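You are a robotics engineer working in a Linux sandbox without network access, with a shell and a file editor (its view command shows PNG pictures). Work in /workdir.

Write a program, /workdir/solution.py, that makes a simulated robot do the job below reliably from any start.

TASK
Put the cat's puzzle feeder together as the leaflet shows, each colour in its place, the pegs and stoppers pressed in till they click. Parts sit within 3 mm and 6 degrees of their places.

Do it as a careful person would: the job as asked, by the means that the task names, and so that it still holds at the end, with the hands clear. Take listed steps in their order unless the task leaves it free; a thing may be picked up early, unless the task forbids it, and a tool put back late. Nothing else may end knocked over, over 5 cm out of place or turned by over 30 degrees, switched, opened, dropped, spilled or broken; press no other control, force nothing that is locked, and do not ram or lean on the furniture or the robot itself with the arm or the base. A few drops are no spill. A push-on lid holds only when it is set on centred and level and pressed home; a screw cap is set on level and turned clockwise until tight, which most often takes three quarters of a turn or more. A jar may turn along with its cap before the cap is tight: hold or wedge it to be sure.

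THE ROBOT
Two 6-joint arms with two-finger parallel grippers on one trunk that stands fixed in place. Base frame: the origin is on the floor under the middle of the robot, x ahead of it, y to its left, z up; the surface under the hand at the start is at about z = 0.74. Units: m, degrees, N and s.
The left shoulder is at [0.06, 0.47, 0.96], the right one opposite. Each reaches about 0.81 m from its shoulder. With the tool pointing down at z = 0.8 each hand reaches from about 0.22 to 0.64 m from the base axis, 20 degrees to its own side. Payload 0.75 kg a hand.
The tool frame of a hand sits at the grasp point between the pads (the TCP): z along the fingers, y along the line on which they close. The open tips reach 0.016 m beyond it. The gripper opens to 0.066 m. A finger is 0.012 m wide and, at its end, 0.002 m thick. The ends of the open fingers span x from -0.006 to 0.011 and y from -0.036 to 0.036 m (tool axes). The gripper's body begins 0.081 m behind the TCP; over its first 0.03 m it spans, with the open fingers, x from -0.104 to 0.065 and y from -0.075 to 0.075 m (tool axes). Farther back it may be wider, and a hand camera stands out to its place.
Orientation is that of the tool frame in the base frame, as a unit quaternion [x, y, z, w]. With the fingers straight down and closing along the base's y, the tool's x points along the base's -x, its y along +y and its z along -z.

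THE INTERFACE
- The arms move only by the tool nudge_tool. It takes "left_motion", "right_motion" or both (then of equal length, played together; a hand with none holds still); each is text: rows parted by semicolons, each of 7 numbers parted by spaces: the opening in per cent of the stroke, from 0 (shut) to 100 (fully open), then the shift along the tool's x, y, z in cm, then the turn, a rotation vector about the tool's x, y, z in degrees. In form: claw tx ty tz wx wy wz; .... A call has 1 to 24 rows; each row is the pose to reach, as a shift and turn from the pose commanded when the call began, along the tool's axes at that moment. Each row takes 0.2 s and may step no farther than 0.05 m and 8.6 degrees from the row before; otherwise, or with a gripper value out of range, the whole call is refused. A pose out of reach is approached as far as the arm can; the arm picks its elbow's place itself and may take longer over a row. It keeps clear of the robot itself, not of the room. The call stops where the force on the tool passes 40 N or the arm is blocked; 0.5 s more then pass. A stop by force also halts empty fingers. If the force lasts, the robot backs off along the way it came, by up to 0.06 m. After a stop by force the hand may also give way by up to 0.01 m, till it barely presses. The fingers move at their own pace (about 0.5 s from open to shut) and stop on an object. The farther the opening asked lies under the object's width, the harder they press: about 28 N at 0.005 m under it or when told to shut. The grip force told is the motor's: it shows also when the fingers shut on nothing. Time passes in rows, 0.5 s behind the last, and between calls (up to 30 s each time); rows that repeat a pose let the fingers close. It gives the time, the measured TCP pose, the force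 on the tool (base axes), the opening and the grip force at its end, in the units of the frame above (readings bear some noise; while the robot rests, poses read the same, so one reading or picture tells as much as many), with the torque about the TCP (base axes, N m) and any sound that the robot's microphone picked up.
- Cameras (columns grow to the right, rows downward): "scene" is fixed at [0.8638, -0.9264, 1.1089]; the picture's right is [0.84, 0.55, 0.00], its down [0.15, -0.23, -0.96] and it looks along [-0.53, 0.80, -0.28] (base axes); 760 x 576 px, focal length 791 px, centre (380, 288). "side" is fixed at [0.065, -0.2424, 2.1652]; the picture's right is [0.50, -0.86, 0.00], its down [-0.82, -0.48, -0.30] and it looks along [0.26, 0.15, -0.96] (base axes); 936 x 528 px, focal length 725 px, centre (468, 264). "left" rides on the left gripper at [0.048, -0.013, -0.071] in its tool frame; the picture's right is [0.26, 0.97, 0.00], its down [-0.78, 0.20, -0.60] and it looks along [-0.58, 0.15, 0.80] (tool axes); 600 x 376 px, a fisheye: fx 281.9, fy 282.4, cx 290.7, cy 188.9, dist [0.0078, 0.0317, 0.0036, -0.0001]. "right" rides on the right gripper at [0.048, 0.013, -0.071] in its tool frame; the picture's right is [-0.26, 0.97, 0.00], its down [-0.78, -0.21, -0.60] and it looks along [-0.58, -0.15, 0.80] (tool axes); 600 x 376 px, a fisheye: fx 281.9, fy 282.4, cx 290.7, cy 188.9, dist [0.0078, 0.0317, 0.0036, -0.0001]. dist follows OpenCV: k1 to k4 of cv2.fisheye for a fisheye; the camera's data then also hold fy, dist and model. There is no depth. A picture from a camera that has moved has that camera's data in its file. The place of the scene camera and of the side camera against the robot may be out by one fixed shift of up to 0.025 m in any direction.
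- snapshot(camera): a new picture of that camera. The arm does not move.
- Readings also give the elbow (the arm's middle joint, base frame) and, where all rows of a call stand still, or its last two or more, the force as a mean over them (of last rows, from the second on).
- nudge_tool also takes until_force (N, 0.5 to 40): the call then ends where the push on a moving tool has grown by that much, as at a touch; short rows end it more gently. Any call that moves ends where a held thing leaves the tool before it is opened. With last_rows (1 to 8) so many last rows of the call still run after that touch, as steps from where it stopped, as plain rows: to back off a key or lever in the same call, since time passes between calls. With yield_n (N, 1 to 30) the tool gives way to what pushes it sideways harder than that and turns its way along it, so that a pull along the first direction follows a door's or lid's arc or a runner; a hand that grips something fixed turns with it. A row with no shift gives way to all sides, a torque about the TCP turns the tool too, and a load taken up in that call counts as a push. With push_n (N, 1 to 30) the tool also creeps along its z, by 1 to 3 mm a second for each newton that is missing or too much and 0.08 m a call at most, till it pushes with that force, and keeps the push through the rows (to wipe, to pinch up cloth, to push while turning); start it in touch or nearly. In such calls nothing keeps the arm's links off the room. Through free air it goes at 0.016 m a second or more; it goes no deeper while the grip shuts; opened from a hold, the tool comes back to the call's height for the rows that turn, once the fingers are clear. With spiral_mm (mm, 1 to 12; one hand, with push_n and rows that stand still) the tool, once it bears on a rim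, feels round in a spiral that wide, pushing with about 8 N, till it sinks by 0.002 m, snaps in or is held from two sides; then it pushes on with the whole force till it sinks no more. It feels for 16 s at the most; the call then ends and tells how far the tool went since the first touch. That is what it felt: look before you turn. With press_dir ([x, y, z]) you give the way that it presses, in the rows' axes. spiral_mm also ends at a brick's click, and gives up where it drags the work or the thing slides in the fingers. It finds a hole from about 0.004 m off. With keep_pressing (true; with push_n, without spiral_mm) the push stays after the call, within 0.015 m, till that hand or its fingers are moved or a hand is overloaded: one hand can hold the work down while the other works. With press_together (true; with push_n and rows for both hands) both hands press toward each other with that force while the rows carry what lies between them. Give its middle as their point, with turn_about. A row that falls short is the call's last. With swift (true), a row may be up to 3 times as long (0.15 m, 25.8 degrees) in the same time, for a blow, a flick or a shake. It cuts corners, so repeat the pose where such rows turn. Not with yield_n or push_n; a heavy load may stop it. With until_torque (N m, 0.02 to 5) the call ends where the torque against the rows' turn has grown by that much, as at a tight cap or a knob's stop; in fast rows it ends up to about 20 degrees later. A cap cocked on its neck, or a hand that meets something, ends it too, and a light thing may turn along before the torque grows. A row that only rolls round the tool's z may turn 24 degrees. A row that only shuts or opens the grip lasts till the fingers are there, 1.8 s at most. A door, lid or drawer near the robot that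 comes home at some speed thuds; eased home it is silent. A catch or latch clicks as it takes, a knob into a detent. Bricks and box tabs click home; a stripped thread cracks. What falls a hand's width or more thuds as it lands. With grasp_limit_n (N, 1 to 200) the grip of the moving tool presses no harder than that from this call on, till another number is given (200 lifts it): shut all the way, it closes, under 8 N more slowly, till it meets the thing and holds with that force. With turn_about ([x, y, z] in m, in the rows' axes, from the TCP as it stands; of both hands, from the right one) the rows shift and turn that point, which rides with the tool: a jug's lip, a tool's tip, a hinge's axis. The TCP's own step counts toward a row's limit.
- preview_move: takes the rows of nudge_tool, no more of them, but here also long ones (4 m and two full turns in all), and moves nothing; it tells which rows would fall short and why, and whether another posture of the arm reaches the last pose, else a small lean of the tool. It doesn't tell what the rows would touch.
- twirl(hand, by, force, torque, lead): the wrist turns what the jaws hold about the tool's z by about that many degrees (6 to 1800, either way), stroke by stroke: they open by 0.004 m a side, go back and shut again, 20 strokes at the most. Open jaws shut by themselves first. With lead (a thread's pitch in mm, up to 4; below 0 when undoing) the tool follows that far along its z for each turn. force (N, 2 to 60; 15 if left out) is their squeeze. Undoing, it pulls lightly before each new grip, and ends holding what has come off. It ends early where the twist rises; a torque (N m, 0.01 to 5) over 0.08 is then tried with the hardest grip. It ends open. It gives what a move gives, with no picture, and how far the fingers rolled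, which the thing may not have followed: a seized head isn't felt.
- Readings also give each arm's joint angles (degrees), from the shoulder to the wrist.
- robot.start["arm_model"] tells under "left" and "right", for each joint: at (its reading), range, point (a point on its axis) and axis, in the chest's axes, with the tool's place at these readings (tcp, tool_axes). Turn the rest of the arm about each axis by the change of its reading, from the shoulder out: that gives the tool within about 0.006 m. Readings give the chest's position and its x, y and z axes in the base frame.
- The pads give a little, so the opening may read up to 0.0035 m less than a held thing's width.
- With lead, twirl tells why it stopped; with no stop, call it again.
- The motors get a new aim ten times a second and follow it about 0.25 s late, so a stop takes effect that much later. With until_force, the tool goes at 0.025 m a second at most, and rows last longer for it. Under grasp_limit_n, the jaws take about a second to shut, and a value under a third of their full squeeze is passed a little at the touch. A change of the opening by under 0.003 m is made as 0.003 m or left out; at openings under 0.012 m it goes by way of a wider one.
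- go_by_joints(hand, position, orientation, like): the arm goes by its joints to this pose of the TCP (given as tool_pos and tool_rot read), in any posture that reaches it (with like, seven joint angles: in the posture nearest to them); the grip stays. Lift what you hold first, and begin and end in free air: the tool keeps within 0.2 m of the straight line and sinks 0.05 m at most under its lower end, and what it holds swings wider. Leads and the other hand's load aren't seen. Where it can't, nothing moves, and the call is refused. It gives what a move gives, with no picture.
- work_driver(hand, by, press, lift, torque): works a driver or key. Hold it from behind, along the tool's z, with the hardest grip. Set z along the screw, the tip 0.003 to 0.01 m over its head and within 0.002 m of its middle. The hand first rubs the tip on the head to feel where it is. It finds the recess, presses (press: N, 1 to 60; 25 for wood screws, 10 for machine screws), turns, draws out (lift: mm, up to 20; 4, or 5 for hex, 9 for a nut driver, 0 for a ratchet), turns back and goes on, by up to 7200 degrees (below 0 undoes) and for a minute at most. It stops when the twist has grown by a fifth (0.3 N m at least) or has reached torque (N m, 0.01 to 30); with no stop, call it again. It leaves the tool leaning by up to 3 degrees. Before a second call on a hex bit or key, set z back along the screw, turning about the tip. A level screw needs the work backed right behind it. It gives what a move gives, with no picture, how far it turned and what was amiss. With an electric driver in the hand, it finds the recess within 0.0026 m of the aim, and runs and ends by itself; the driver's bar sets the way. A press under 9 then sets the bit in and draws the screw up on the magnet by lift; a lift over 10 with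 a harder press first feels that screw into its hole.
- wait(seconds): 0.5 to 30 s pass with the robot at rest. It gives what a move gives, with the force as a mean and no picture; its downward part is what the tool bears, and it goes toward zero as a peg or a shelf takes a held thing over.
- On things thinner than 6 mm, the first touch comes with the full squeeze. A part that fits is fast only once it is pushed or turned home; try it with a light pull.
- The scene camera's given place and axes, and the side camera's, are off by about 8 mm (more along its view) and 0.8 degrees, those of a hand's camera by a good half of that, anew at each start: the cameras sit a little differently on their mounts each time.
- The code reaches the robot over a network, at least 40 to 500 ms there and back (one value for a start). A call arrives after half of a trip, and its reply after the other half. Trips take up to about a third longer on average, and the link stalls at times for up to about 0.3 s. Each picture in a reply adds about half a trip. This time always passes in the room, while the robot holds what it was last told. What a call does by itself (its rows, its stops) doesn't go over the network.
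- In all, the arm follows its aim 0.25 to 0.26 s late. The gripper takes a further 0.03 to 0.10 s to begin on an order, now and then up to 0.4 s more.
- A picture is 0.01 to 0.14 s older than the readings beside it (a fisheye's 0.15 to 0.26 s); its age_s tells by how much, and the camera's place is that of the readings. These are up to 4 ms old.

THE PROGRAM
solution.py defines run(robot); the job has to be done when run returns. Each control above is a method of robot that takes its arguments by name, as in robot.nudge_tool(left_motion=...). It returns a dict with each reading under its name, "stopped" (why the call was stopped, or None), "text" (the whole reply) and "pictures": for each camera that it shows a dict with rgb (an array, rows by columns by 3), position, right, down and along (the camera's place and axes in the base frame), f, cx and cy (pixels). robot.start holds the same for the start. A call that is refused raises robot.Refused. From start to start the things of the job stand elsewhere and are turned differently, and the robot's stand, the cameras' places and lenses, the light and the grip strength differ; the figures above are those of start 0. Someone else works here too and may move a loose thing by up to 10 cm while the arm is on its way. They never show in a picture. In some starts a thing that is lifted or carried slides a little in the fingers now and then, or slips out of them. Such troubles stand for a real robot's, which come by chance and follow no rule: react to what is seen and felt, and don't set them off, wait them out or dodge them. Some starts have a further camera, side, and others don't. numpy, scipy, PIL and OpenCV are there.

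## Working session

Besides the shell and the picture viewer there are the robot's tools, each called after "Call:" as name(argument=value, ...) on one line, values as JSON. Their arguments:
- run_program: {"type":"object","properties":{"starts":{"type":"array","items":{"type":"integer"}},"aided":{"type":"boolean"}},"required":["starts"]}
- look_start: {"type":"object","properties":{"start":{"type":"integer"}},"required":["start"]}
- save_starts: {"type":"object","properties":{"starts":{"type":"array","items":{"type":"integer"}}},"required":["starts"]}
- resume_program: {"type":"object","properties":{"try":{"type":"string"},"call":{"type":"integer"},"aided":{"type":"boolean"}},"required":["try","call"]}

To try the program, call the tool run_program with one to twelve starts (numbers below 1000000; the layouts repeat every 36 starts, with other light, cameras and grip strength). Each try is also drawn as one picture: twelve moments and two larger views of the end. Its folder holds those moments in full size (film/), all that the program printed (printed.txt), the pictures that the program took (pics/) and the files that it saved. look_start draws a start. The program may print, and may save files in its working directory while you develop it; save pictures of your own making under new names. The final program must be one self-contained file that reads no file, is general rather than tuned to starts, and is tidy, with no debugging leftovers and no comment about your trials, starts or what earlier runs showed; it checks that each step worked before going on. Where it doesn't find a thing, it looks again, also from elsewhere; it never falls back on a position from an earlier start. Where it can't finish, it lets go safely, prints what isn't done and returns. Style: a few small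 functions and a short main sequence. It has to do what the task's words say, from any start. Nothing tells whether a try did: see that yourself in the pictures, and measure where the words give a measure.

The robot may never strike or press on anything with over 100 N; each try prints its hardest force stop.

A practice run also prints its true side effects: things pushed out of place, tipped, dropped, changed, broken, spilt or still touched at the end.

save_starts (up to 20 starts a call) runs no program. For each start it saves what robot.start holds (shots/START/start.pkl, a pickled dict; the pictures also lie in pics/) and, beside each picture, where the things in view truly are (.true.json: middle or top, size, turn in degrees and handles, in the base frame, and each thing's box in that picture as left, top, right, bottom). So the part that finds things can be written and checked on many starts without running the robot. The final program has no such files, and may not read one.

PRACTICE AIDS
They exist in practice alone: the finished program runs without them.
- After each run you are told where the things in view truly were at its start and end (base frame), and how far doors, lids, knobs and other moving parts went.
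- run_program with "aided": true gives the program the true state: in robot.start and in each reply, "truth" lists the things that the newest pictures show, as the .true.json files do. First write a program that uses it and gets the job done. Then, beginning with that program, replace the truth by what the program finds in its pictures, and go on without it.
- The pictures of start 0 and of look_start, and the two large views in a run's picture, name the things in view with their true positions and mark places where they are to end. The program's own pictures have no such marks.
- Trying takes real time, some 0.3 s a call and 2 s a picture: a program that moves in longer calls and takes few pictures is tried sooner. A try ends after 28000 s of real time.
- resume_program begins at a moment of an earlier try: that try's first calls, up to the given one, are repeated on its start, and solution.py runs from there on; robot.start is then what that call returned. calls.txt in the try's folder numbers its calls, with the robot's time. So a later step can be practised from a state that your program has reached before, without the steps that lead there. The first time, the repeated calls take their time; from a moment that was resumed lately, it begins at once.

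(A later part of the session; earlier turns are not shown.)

View /workdir/pics/a.png

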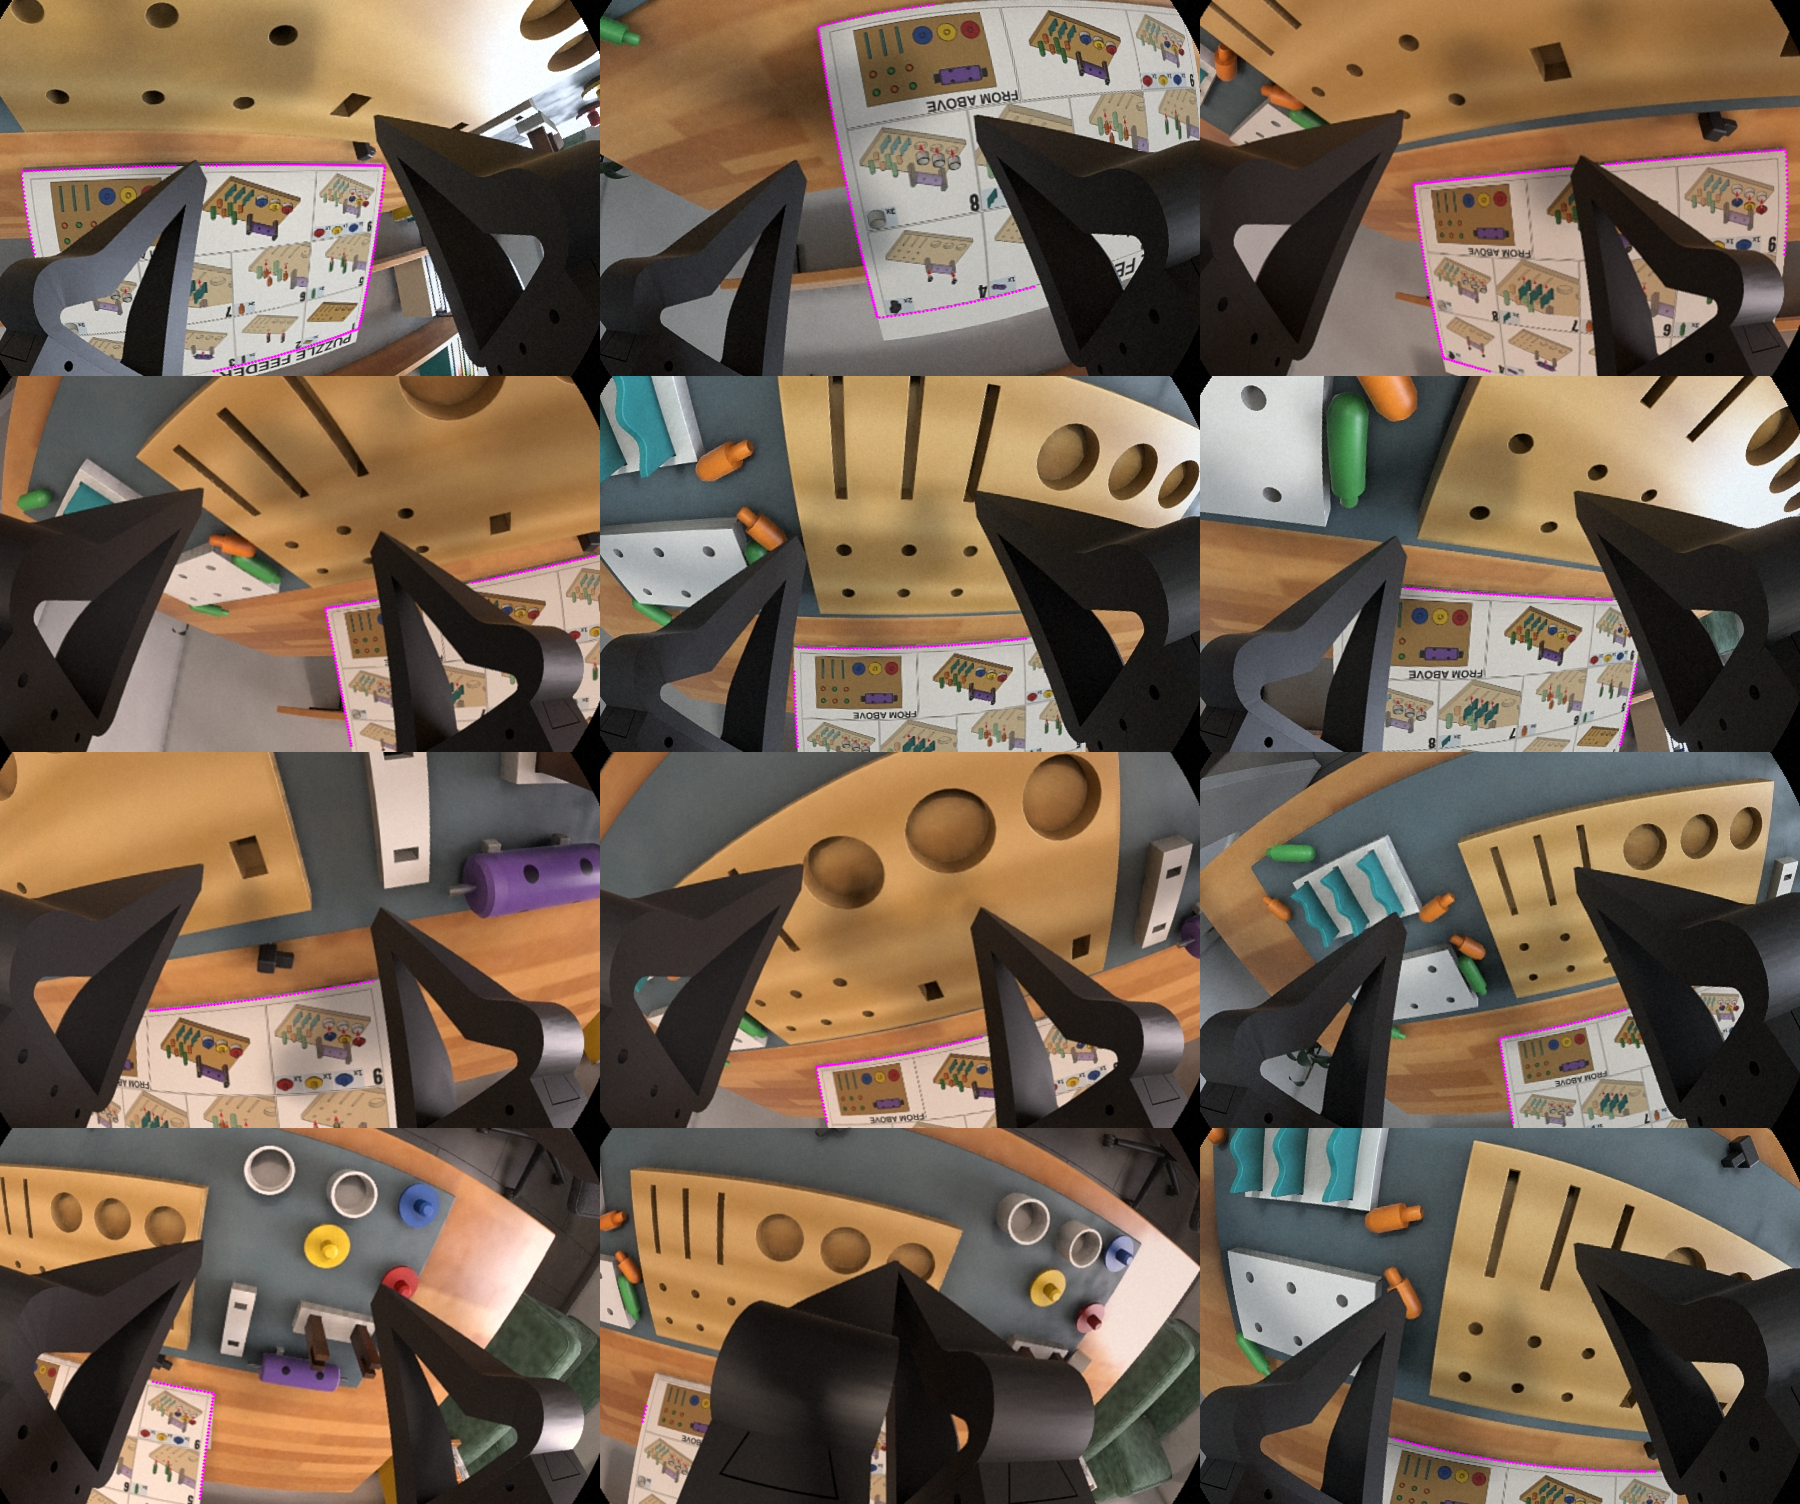

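```bash
cd /workdir
df -h /workdir | tail -1; ls runs/005_start17/pics | head; cat runs/005_start17/pics/*024*json; head -5 runs/005_start17/calls.txt; du -sh runs; python - <<'E'
import pickle,numpy as np
for i in range(0,36,3):
    s=pickle.load(open(f'shots/{i}/start.pkl','rb')); print(s['left_tool_pos'],s['right_tool_pos'],s['left_joint angles'][6],s['right_joint angles'][6],s['chest position'])
print(s.keys())
E
```

```text
/dev/vda        252G  2.2G   79G   3% /
000_left.json
000_left.png
000_right.json
000_right.png
000_scene.json
000_scene.png
000_side.json
000_side.png
003_left.json
003_left.png
1 1.5 s go_by_joints
2 3.0 s nudge_tool
3 3.3 s snapshot
4 5.0 s nudge_tool
5 5.3 s snapshot
332M	runs
[0.3797, 0.3074, 1.087] [0.3453, -0.064, 0.9657] 26.9 54.3 [-0.0, -0.0001, 0.96]
[0.3233, 0.3066, 1.0583] [0.3492, -0.0348, 0.9653] 31.5 55.9 [0.0, 0.0001, 0.9599]
[0.4011, 0.3231, 1.0578] [0.2825, -0.0557, 1.0444] 23.1 61.3 [0.0001, 0.0001, 0.9599]
[0.4065, 0.3244, 1.0184] [0.3501, -0.0207, 0.965] 22.6 56.7 [-0.0002, -0.0001, 0.9601]
[0.3745, 0.1847, 0.9884] [0.3302, -0.1244, 1.0409] 41.9 51.6 [-0.0001, -0.0, 0.9602]
[0.2978, 0.192, 1.0929] [0.349, -0.0367, 0.9664] 49.2 55.9 [-0.0, -0.0002, 0.9601]
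[0.4208, 0.3546, 1.0218] [0.3444, -0.07, 0.9661] 17.7 54.1 [-0.0001, 0.0001, 0.9599]
[0.4418, 0.3507, 1.012] [0.3507, -0.0102, 0.9648] 17.2 57.2 [-0.0, -0.0001, 0.96]
[0.3265, 0.1354, 1.0422] [0.3239, -0.1395, 1.0523] 51.2 51.0 [0.0, 0.0002, 0.96]
[0.3643, 0.3199, 1.0044] [0.3488, -0.0413, 0.9901] 26.2 55.5 [0.0001, 0.0, 0.96]
[0.4416, 0.3064, 0.9984] [0.3364, -0.1059, 1.0267] 23.2 52.6 [-0.0003, 0.0001, 0.96]
[0.2598, 0.1292, 1.0919] [0.3274, -0.1333, 1.0312] 59.3 51.4 [-0.0002, -0.0001, 0.9599]
dict_keys(['stopped', 'text', 'time_s', 'left_tool_pos', 'left_tool_rot', 'left_contact_force', 'left_wrist_torque', 'left_grip_width', 'left_grasp_force', 'left_joint angles', 'left_elbow', 'right_tool_pos', 'right_tool_rot', 'right_contact_force', 'right_wrist_torque', 'right_grip_width', 'right_grasp_force', 'right_joint angles', 'right_elbow', 'chest position', 'chest axes', 'pictures', 'arm_model'])cat: 'runs/005_start17/pics/*024*json': No such file or directory
```

```bash
mkdir -p /workdir/src; cd /workdir/src; cat > p1_geometry.py <<'E'
"""Puts the cat's puzzle feeder together.

The hand cameras match outlines of the base, the mat and the parts against each picture. That gives
the places of the parts and keeps a calibration of both arms up to date. A planner picks grasps that
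clear the scene, with a put-down or a hand-over where one grasp can't do. Poses are 4 x 4 matrices in
the mat's frame (z = 0 on its top) unless a name says otherwise.
"""
from dataclasses import dataclass, field
from itertools import product

import cv2
import numpy as np
from scipy.spatial import ConvexHull
from scipy.spatial.transform import Rotation

cv2.setNumThreads(1)
RNG = np.random.default_rng(0)
DEG = np.pi / 180
X, Y, Z = np.eye(3)


class Trouble(Exception):
    """A step did not work out."""


# ---------------------------------------------------------------- geometry

def pose(turn=np.eye(3), place=(0, 0, 0)):
    turn, place = np.asarray(turn), np.asarray(place)
    out = np.zeros(np.broadcast_shapes(turn.shape[:-2], place.shape[:-1]) + (4, 4))
    out[..., :3, :3], out[..., :3, 3], out[..., 3, 3] = turn, place, 1
    return out


def shift(place):
    return pose(place=place)


def spin(axis, angle):
    """The turn about the x, y or z axis (0, 1, 2)."""
    out, i, j = shift(np.zeros(np.shape(angle) + (3,))), (axis + 1) % 3, (axis + 2) % 3
    out[..., i, i] = out[..., j, j] = np.cos(angle)
    out[..., j, i], out[..., i, j] = np.sin(angle), -np.sin(angle)
    return out


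def flat_pose(x, y, yaw, z=0.0):
    return shift(np.stack(np.broadcast_arrays(x, y, z), -1)) @ spin(2, yaw)


def inv(T):
    back = np.swapaxes(T[..., :3, :3], -1, -2)
    return pose(back, -(back @ T[..., :3, 3:])[..., 0])


def twist(x):
    x = np.array(x, float)
    return pose(Rotation.from_rotvec(x[..., 3:]).as_matrix(), x[..., :3])


def untwist(T):
    return np.concatenate([T[..., :3, 3], Rotation.from_matrix(T[..., :3, :3]).as_rotvec()], -1)


def carry(T, points):
    return points @ np.swapaxes(T[..., :3, :3], -1, -2) + T[..., None, :3, 3]


def norm(v):
    return np.linalg.norm(v, axis=-1)


def unit(v):
    return v / np.maximum(norm(v), 1e-12)[..., None]


def grid(*axes):
    return np.stack(np.meshgrid(*axes, indexing="ij"), -1).reshape(-1, len(axes))


def ring(x, y, z, radius, n=32):
    angle = np.arange(n) * 2 * np.pi / n
    return np.c_[x + radius * np.cos(angle), y + radius * np.sin(angle), np.full(n, z)]


def rect(x, y, z, width, depth):
    return np.array([[x + i * width / 2, y + j * depth / 2, z] for i, j in ((-1, -1), (1, -1), (1, 1), (-1, 1))])


def block(x, y, width, depth, low, high):
    return np.vstack([rect(x, y, low, width, depth), rect(x, y, high, width, depth)])


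def lathe(*profile):
    return np.vstack([ring(0, 0, z, radius * 1.003) for radius, z in profile])


def faces(points):
    return np.unique(ConvexHull(points).equations.round(6), axis=0)


def outside(planes, points):
    """How far each point lies outside each convex body: (bodies, points)."""
    return (planes[..., :3] @ points.T + planes[..., 3:]).max(-2)


def hidden(eye, points, planes, grow=0.0):
    """Which points lie behind any of the convex bodies, seen from the eye."""
    near = planes[..., :3] @ eye[:, None] + planes[..., 3:] - grow
    far = planes[..., :3] @ points.T + planes[..., 3:] - grow
    cross = near / (near - far + 1e-12)
    enter, leave = np.where(near >= far, cross, 0).max(-2), np.where(near < far, cross, 1).min(-2)
    return (np.maximum(enter, 0) < np.minimum(leave, 1)).any(0)


def creases(points):
    """The edges of a convex body: both ends and the normals of both faces."""
    hull = ConvexHull(points)
    normal = hull.equations[:, :3]
    return [(points[corner[k - 1]], points[corner[k - 2]], normal[i], normal[j])
            for i, corner in enumerate(hull.simplices) for k, j in enumerate(hull.neighbors[i])
            if i < j and normal[i] @ normal[j] < 0.99999]


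class Shape:
    """A body made of convex pieces, with sampled edges. Marks are loops drawn on faces that look up."""
    SIDES = np.vstack([ring(0, 0, 0, 1, 12), Z, -Z])

    def __init__(self, *pieces, marks=(), edged=True, step=0.0015):
        self.corners = np.vstack(pieces)
        self.middle = (self.corners.min(0) + self.corners.max(0)) / 2
        self.radius = norm(self.corners - self.middle).max()
        self.hulls = np.array([np.c_[self.SIDES, -(piece @ self.SIDES.T).max(0)] for piece in pieces])
        self.pieces = [faces(piece)[None] for piece in pieces if edged]
        edges = [edge for piece in pieces if edged for edge in creases(piece)]
        edges += [(a, b, Z, Z) for loop in marks for a, b in zip(loop, np.roll(loop, -1, 0))]
        a, b, left, right = map(np.array, zip(*edges))
        count = np.ceil(norm(b - a) / step).astype(int)
        i = np.repeat(np.arange(len(a)), count)
        along = (np.concatenate([np.arange(n) for n in count]) + 0.5) / count[i]
        points = a[i] + along[:, None] * (b - a)[i]
        mark = (left == right).all(1)[i]
        keep = np.ones(len(i), bool)
        for piece, sign in product(self.pieces, (1, -1)):
            keep &= mark | (outside(piece, points + sign * 1e-4 * unit(left - right)[i])[0] > -1e-6)
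        i = i[keep]
        self.points, self.along, self.left, self.right = points[keep], unit(b - a)[i], left[i], right[i]
        self.length = (norm(b - a) / count)[i]
        self.sharp = mark[keep] | ((self.left * self.right).sum(1) < 0.6)

    def outline(self, eye, gap):
        """Edge points seen from the eye, about gap radians apart: places, directions, outward normals."""
        sight = eye - self.points
        left, right = (sight * self.left).sum(1) > 0, (sight * self.right).sum(1) > 0
        i = np.flatnonzero((left != right) | (left & self.sharp))
        run = np.cumsum(self.length[i] * norm(np.cross(sight[i], self.along[i])) / norm(sight[i]) ** 2)
        i = i[np.diff(run // gap, prepend=-1) > 0]
        for piece in self.pieces:
            i = i[~hidden(eye, self.points[i], piece, -2e-4)]
        return self.points[i], self.along[i], unit(self.left[i] + self.right[i]) * (left != right)[i, None]

    def bounds(self, T):
        return self.hulls @ inv(T)


E
cat > p2_models.py <<'E'
# ---------------------------------------------------------------- the kit

TABLE, DECK, MAT_HEIGHT = -0.012, 0.022, 0.752
POST_HOLES = [(-0.135, 0.06), (-0.015, 0.06)]
TALL_HOLES = [(0.045, 0.07), (0.133, 0.07), (0.089, 0.024)]
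SHORT_HOLES = [(0.089, 0.07), (0.045, 0.024), (0.133, 0.024)]
FENCE_SLOTS = [(0.056, -0.052), (0.094, -0.052), (0.132, -0.052)]
RECESSES = [(-0.125, -0.054), (-0.064, -0.054), (-0.003, -0.054)]
PEG_RACK = [(u, v) for u in (0.245, 0.3, 0.355) for v in (0.032, 0.088)]
STOPPER_RACK = [(-0.218, 0.022), (-0.218, 0.078)]
STANDS = [(0.3, 0.06, 0.17, 0.1, 0.014), (0.29, -0.085, 0.13, 0.084, 0.012), (-0.335, 0.025, 0.1, 0.036, 0.016),
          (-0.218, 0.05, 0.028, 0.096, 0.015)]

BASE = Shape(block(0, 0, 0.32, 0.2, 0, DECK), edged=False, marks=[
    rect(0, 0, DECK, 0.32, 0.2), *[rect(*at, DECK, 0.0144, 0.0223) for at in POST_HOLES],
    *[ring(*at, DECK, 0.0051, 16) for at in TALL_HOLES + SHORT_HOLES],
    *[rect(*at, DECK, 0.0067, 0.0707) for at in FENCE_SLOTS], *[ring(*at, DECK, 0.0227) for at in RECESSES]])
MAT = Shape(
    block(0, -0.0158, 0.84, 0.31, TABLE, 0), *[block(*stand[:4], 0, stand[4]) for stand in STANDS],
    *[block(u, v, 0.009, 0.009, 0, 0.008) for u in (-0.34, -0.28) for v in (0.087, 0.115)], edged=False, step=0.003,
    marks=[rect(0, -0.0158, 0, 0.8376, 0.3075), *[rect(u, v, h, w, d) for u, v, w, d, h in STANDS],
           *[ring(*at, 0.014, 0.0055, 16) for at in PEG_RACK]])
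SHEET = np.array([[-0.21, 0, 0], [0.21, 0, 0], [0.21, 0.1485, 0.2572], [-0.21, 0.1485, 0.2572]]) + (TABLE + 0.005) * Z
LEAFLET = Shape(block(0, 0.1485, 0.42, 0.297, -0.15, 0), edged=False, step=0.006, marks=[rect(0, 0.1485, 0, 0.42, 0.297)])
LEAN = shift((TABLE + 0.005) * Z) @ spin(0, 60 * DEG)


def peg(height):
    head = [(0.009 * np.cos(a), height - 0.009 + 0.009 * np.sin(a)) for a in np.radians([0, 22, 45, 67, 85])]
    return Shape(lathe((0.009, 0), *head), lathe((0.0049, 0.001), (0.0049, -0.011), (0.003, -0.013)))


def fence():
    y = np.array([-0.035, -0.031, -0.0215, -0.0135, -0.004, 0.004, 0.0135, 0.0215, 0.031, 0.035])
    top = 0.0368 + 0.0036 * np.cos(y * 2 * np.pi / 0.035)
    return Shape(*[np.array([(x, y[k], z) for x in (-0.003, 0.003) for k in piece for z in (0, top[k])])
                   for piece in ((0, 1, 2), (2, 3), (3, 4, 5, 6), (6, 7), (7, 8, 9))])


POST = Shape(block(0, 0, 0.0138, 0.0218, 0, 0.0615), *[block(0, y, 0.0138, 0.0073, 0.0615, 0.085) for y in (-0.00725, 0.00725)])
DRUM = Shape(lathe((0.0162, -0.05), (0.019, -0.0472), (0.019, 0.0472), (0.0162, 0.05)), lathe((0.002, -0.069), (0.002, 0.069)))
STOPPER = Shape(block(0, 0, 0.0136, 0.0214, 0, 0.012), block(0, 0, 0.0128, 0.0063, -0.014, 0.001))
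TALL, SHORT, FENCE = peg(0.052), peg(0.03), fence()
WELL = Shape(lathe((0.022, 0), (0.022, 0.03)), marks=[ring(0, 0, 0.03, 0.0192)])
COVER = Shape(lathe((0.024, 0.007), (0.024, 0.0105)), lathe((0.0077, 0.01), (0.0077, 0.026), (0.005, 0.029)),
              lathe((0.018, 0), (0.018, 0.008)))


# ---------------------------------------------------------------- the arms

TIP = np.array([0.0035, 0, 0.0155])
STROKE = 0.066
LIMITS = np.radians([[-170, -98, 16, -168, 12, -168], [170, 66, 170, 168, 119, 168]])
MOUNTS = {1: pose(Rotation.from_quat([0.24892, 0.19166, -0.57908, -0.75231]).as_matrix(), [0.048, -0.013, -0.071]),
          -1: pose(Rotation.from_quat([0.19166, 0.24892, -0.75231, -0.57908]).as_matrix(), [0.048, 0.013, -0.071])}
UPPER_ARM, FOREARM, HAND = np.array([0.06, 0, 0.3]), 0.3, 0.1997
FINGER = [np.array([(-0.0013, 0, 0.0155), (0.0084, 0, 0.0155), (-0.0013, 0.0023, 0.0155), (0.0084, 0.0023, 0.0155),
                    (-0.027, 0.007, -0.056), (-0.027, 0.02, -0.056), (0.0195, 0.0055, -0.04), (0.0205, 0.0285, -0.044),
                    (0, 0.03, -0.06)]),
          np.vstack([ring(0.0205, -0.054, y, 0.0095, 12)[:, [0, 2, 1]] for y in (0.006, 0.029)]),
          block(-0.0025, 0.018, 0.049, 0.024, -0.085, -0.06)]
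FINGER_FACES = np.array([np.resize(faces(piece), (16, 4)) for piece in FINGER])
FINGER_EDGES = [((-0.0013, 0, 0.0155), (0.0084, 0, 0.0155), 4), ((-0.0013, 0, 0.0155), (-0.025, 0.0065, -0.05), 30),
                ((0.0084, 0.0023, 0.0155), (0.0165, 0.02, -0.025), 22)]


def finger_faces(width):
    """The convex pieces of both fingers in the tool's frame."""
    return np.vstack([FINGER_FACES @ shift(-width / 2 * Y) @ np.diag([1, side, 1, 1]) for side in (1, -1)])


class OpenFingers:
    """The edges of the open fingers that the hand's own camera sees."""

    @staticmethod
    def outline(eye, gap):
        points = np.vstack([np.linspace(a, b, n + 2)[1:-1] for a, b, n in FINGER_EDGES]) + 0.03295 * Y
        along = np.vstack([np.tile(unit(np.subtract(b, a)), (n, 1)) for a, b, n in FINGER_EDGES])
        points, along = (np.vstack([a, a * [1, -1, 1]]) for a in (points, along))
        return points, along, 0 * along


def links(side, q):
    """The elbow's and the tool's pose in the robot's frame; side is 1 for the left arm, -1 for the right."""
    q = np.moveaxis(q, -1, 0)
    elbow = shift([0.06, 0.47 * side, 0.96]) @ spin(2, -side * q[0]) @ spin(1, q[1]) @ shift(UPPER_ARM) @ spin(1, q[2])
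    wrist = elbow @ shift(FOREARM * Z) @ spin(2, -side * q[3]) @ spin(1, q[4]) @ spin(2, -side * q[5])
    return elbow, wrist @ shift(HAND * Z)


def solve_arm(side, tool):
    """The joint angles for tool poses in the robot's frame; out of reach the elbow comes out straight."""
    wrist = tool[..., :3, 3] - HAND * tool[..., :3, 2] - [0.06, 0.47 * side, 0.96]
    upper, kink = norm(UPPER_ARM), np.arctan2(UPPER_ARM[0], UPPER_ARM[2])
    bend = np.arccos(np.clip((norm(wrist) ** 2 - upper ** 2 - FOREARM ** 2) / (2 * upper * FOREARM), -1, 1))
    waist = np.arctan2(wrist[..., 1], wrist[..., 0])
    shoulder = (np.arctan2(norm(wrist[..., :2]), wrist[..., 2]) - kink
                - np.arctan2(FOREARM * np.sin(bend), upper + FOREARM * np.cos(bend)))
    rest = spin(1, -shoulder - bend - kink) @ spin(2, -waist) @ tool
    return np.stack([-side * waist, shoulder, bend + kink, -side * np.arctan2(rest[..., 1, 2], rest[..., 0, 2]),
                     np.arccos(np.clip(rest[..., 2, 2], -1, 1)), -side * np.arctan2(rest[..., 2, 1], -rest[..., 2, 0])], -1)


def aim(place, heading, lean=0, roll=0):
    """A tool pose that points down and leans toward the heading (degrees), where its camera looks unless rolled."""
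    return shift(place) @ spin(2, heading * DEG) @ spin(1, np.pi - lean * DEG) @ spin(2, roll * DEG)


E
cat > /workdir/dev/spy.py <<'E'
import pickle, time
class Spy:
    def __init__(s, robot, name='log.pkl'):
        s.r=robot; s.start=robot.start; s.Refused=robot.Refused; s.f=open(name,'wb'); s.n=0; s.put(('start',{},robot.start))
    def put(s,e): pickle.dump(e,s.f); s.f.flush()
    def __getattr__(s,name):
        fn=getattr(s.r,name)
        def call(**k):
            try: r=fn(**k)
            except s.Refused as e:
                s.put((name,k,{'refused':str(e)})); raise
            s.n+=1; s.put((name,k,r)); return r
        return call
def load(path):
    out=[]
    with open(path,'rb') as f:
        while True:
            try: out.append(pickle.load(f))
            except EOFError: return out
E
cd /workdir; cat > dev/probe6.py <<'E'
import sys; sys.path.insert(0,'/workdir/dev')
from spy import Spy
def run(robot):
    robot=Spy(robot); cmd={}; N={1:'left',-1:'right'}
    for s in N: r=robot.start; cmd[s]=pose(Rotation.from_quat(r[N[s]+'_tool_rot']).as_matrix(),r[N[s]+'_tool_pos'])
    def go(s,T):
        a,b=solve_arm(s,cmd[s]),solve_arm(s,T)
        for n in range(1,60):
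            P=links(s,np.linspace(a,b,n+1))[1]; d=untwist(inv(P[:-1])@P[1:])
            if norm(d[:,:3]).max()<.045 and norm(d[:,3:]).max()<8*DEG: break
        P=np.concatenate([P[1:],P[-1:],P[-1:]])
        for k in range(0,len(P),16):
            d=untwist(inv(cmd[s])@P[k:k+16])*([100]*3+[1/DEG]*3); cmd[s]=P[k:k+16][-1]
            r=robot.nudge_tool(**{N[s]+'_motion':';'.join('100 '+' '.join('%.4f'%v for v in x) for x in d)})
        if r['stopped']: print(r['stopped'])
    park=lambda s: go(s,aim((.33,.50*s,1.03),0))
    park(-1)
    for s in N:
        for x,y,z,az,lean in [(.31,.36,.96,0,-6),(.44,.40,.96,0,0),(.58,.34,.97,0,0),(.58,.20,.96,-65,15),(.46,.12,.99,0,0),(.33,.08,1.,0,-4)]:
            go(s,aim((x,y*s,z),az*s,lean)); robot.snapshot(camera=N[s])
        park(s)
    print(robot.preview_move(left_motion='100 0 0 1 0 0 0')['text'])
E
cat src/p1* src/p2* dev/probe6.py > solution.py; python - <<'E'
import time; t=time.time()
from solution import *
print(time.time()-t)
for x,y,z,az,lean in [(.31,.36,.96,0,-6),(.44,.40,.96,0,0),(.58,.34,.97,0,0),(.58,.20,.96,-65,15),(.46,.12,.99,0,0),(.33,.08,1.,0,-4),(.33,.5,1.03,0,0)]:
    T=aim((x,y,z),az,lean); q=solve_arm(1,T); print(np.degrees(q).round(),abs(links(1,q)[1]-T).max().round(4))
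for s in (POST,DRUM,STOPPER,TALL,FENCE,WELL,COVER,BASE,MAT): 
    t=time.time(); o=s.outline(np.array([.05,.05,.2]),.012); print(len(s.points),len(o[0]),round((time.time()-t)*1e3,2))
E
```

```text
0.23902058601379395
[ 22.  -9. 120.   2.  75.  21.] 0.0
[ 10.   8. 100.  -0.  73.  10.] 0.0
[14. 39. 48. -0. 93. 14.] 0.0
[ 24.  42.  46.  10.  81. -41.] 0.0
[41. 38. 46. -0. 96. 41.] 0.0
[54. 25. 66.  3. 91. 54.] 0.0
[ -6. -16. 113.   0.  83.  -6.] 0.0
412 135 0.32
3488 89 0.34
196 54 0.14
1920 39 0.22
352 117 0.22
928 142 0.15
1152 101 0.24
1594 771 0.25
1364 769 0.23
```

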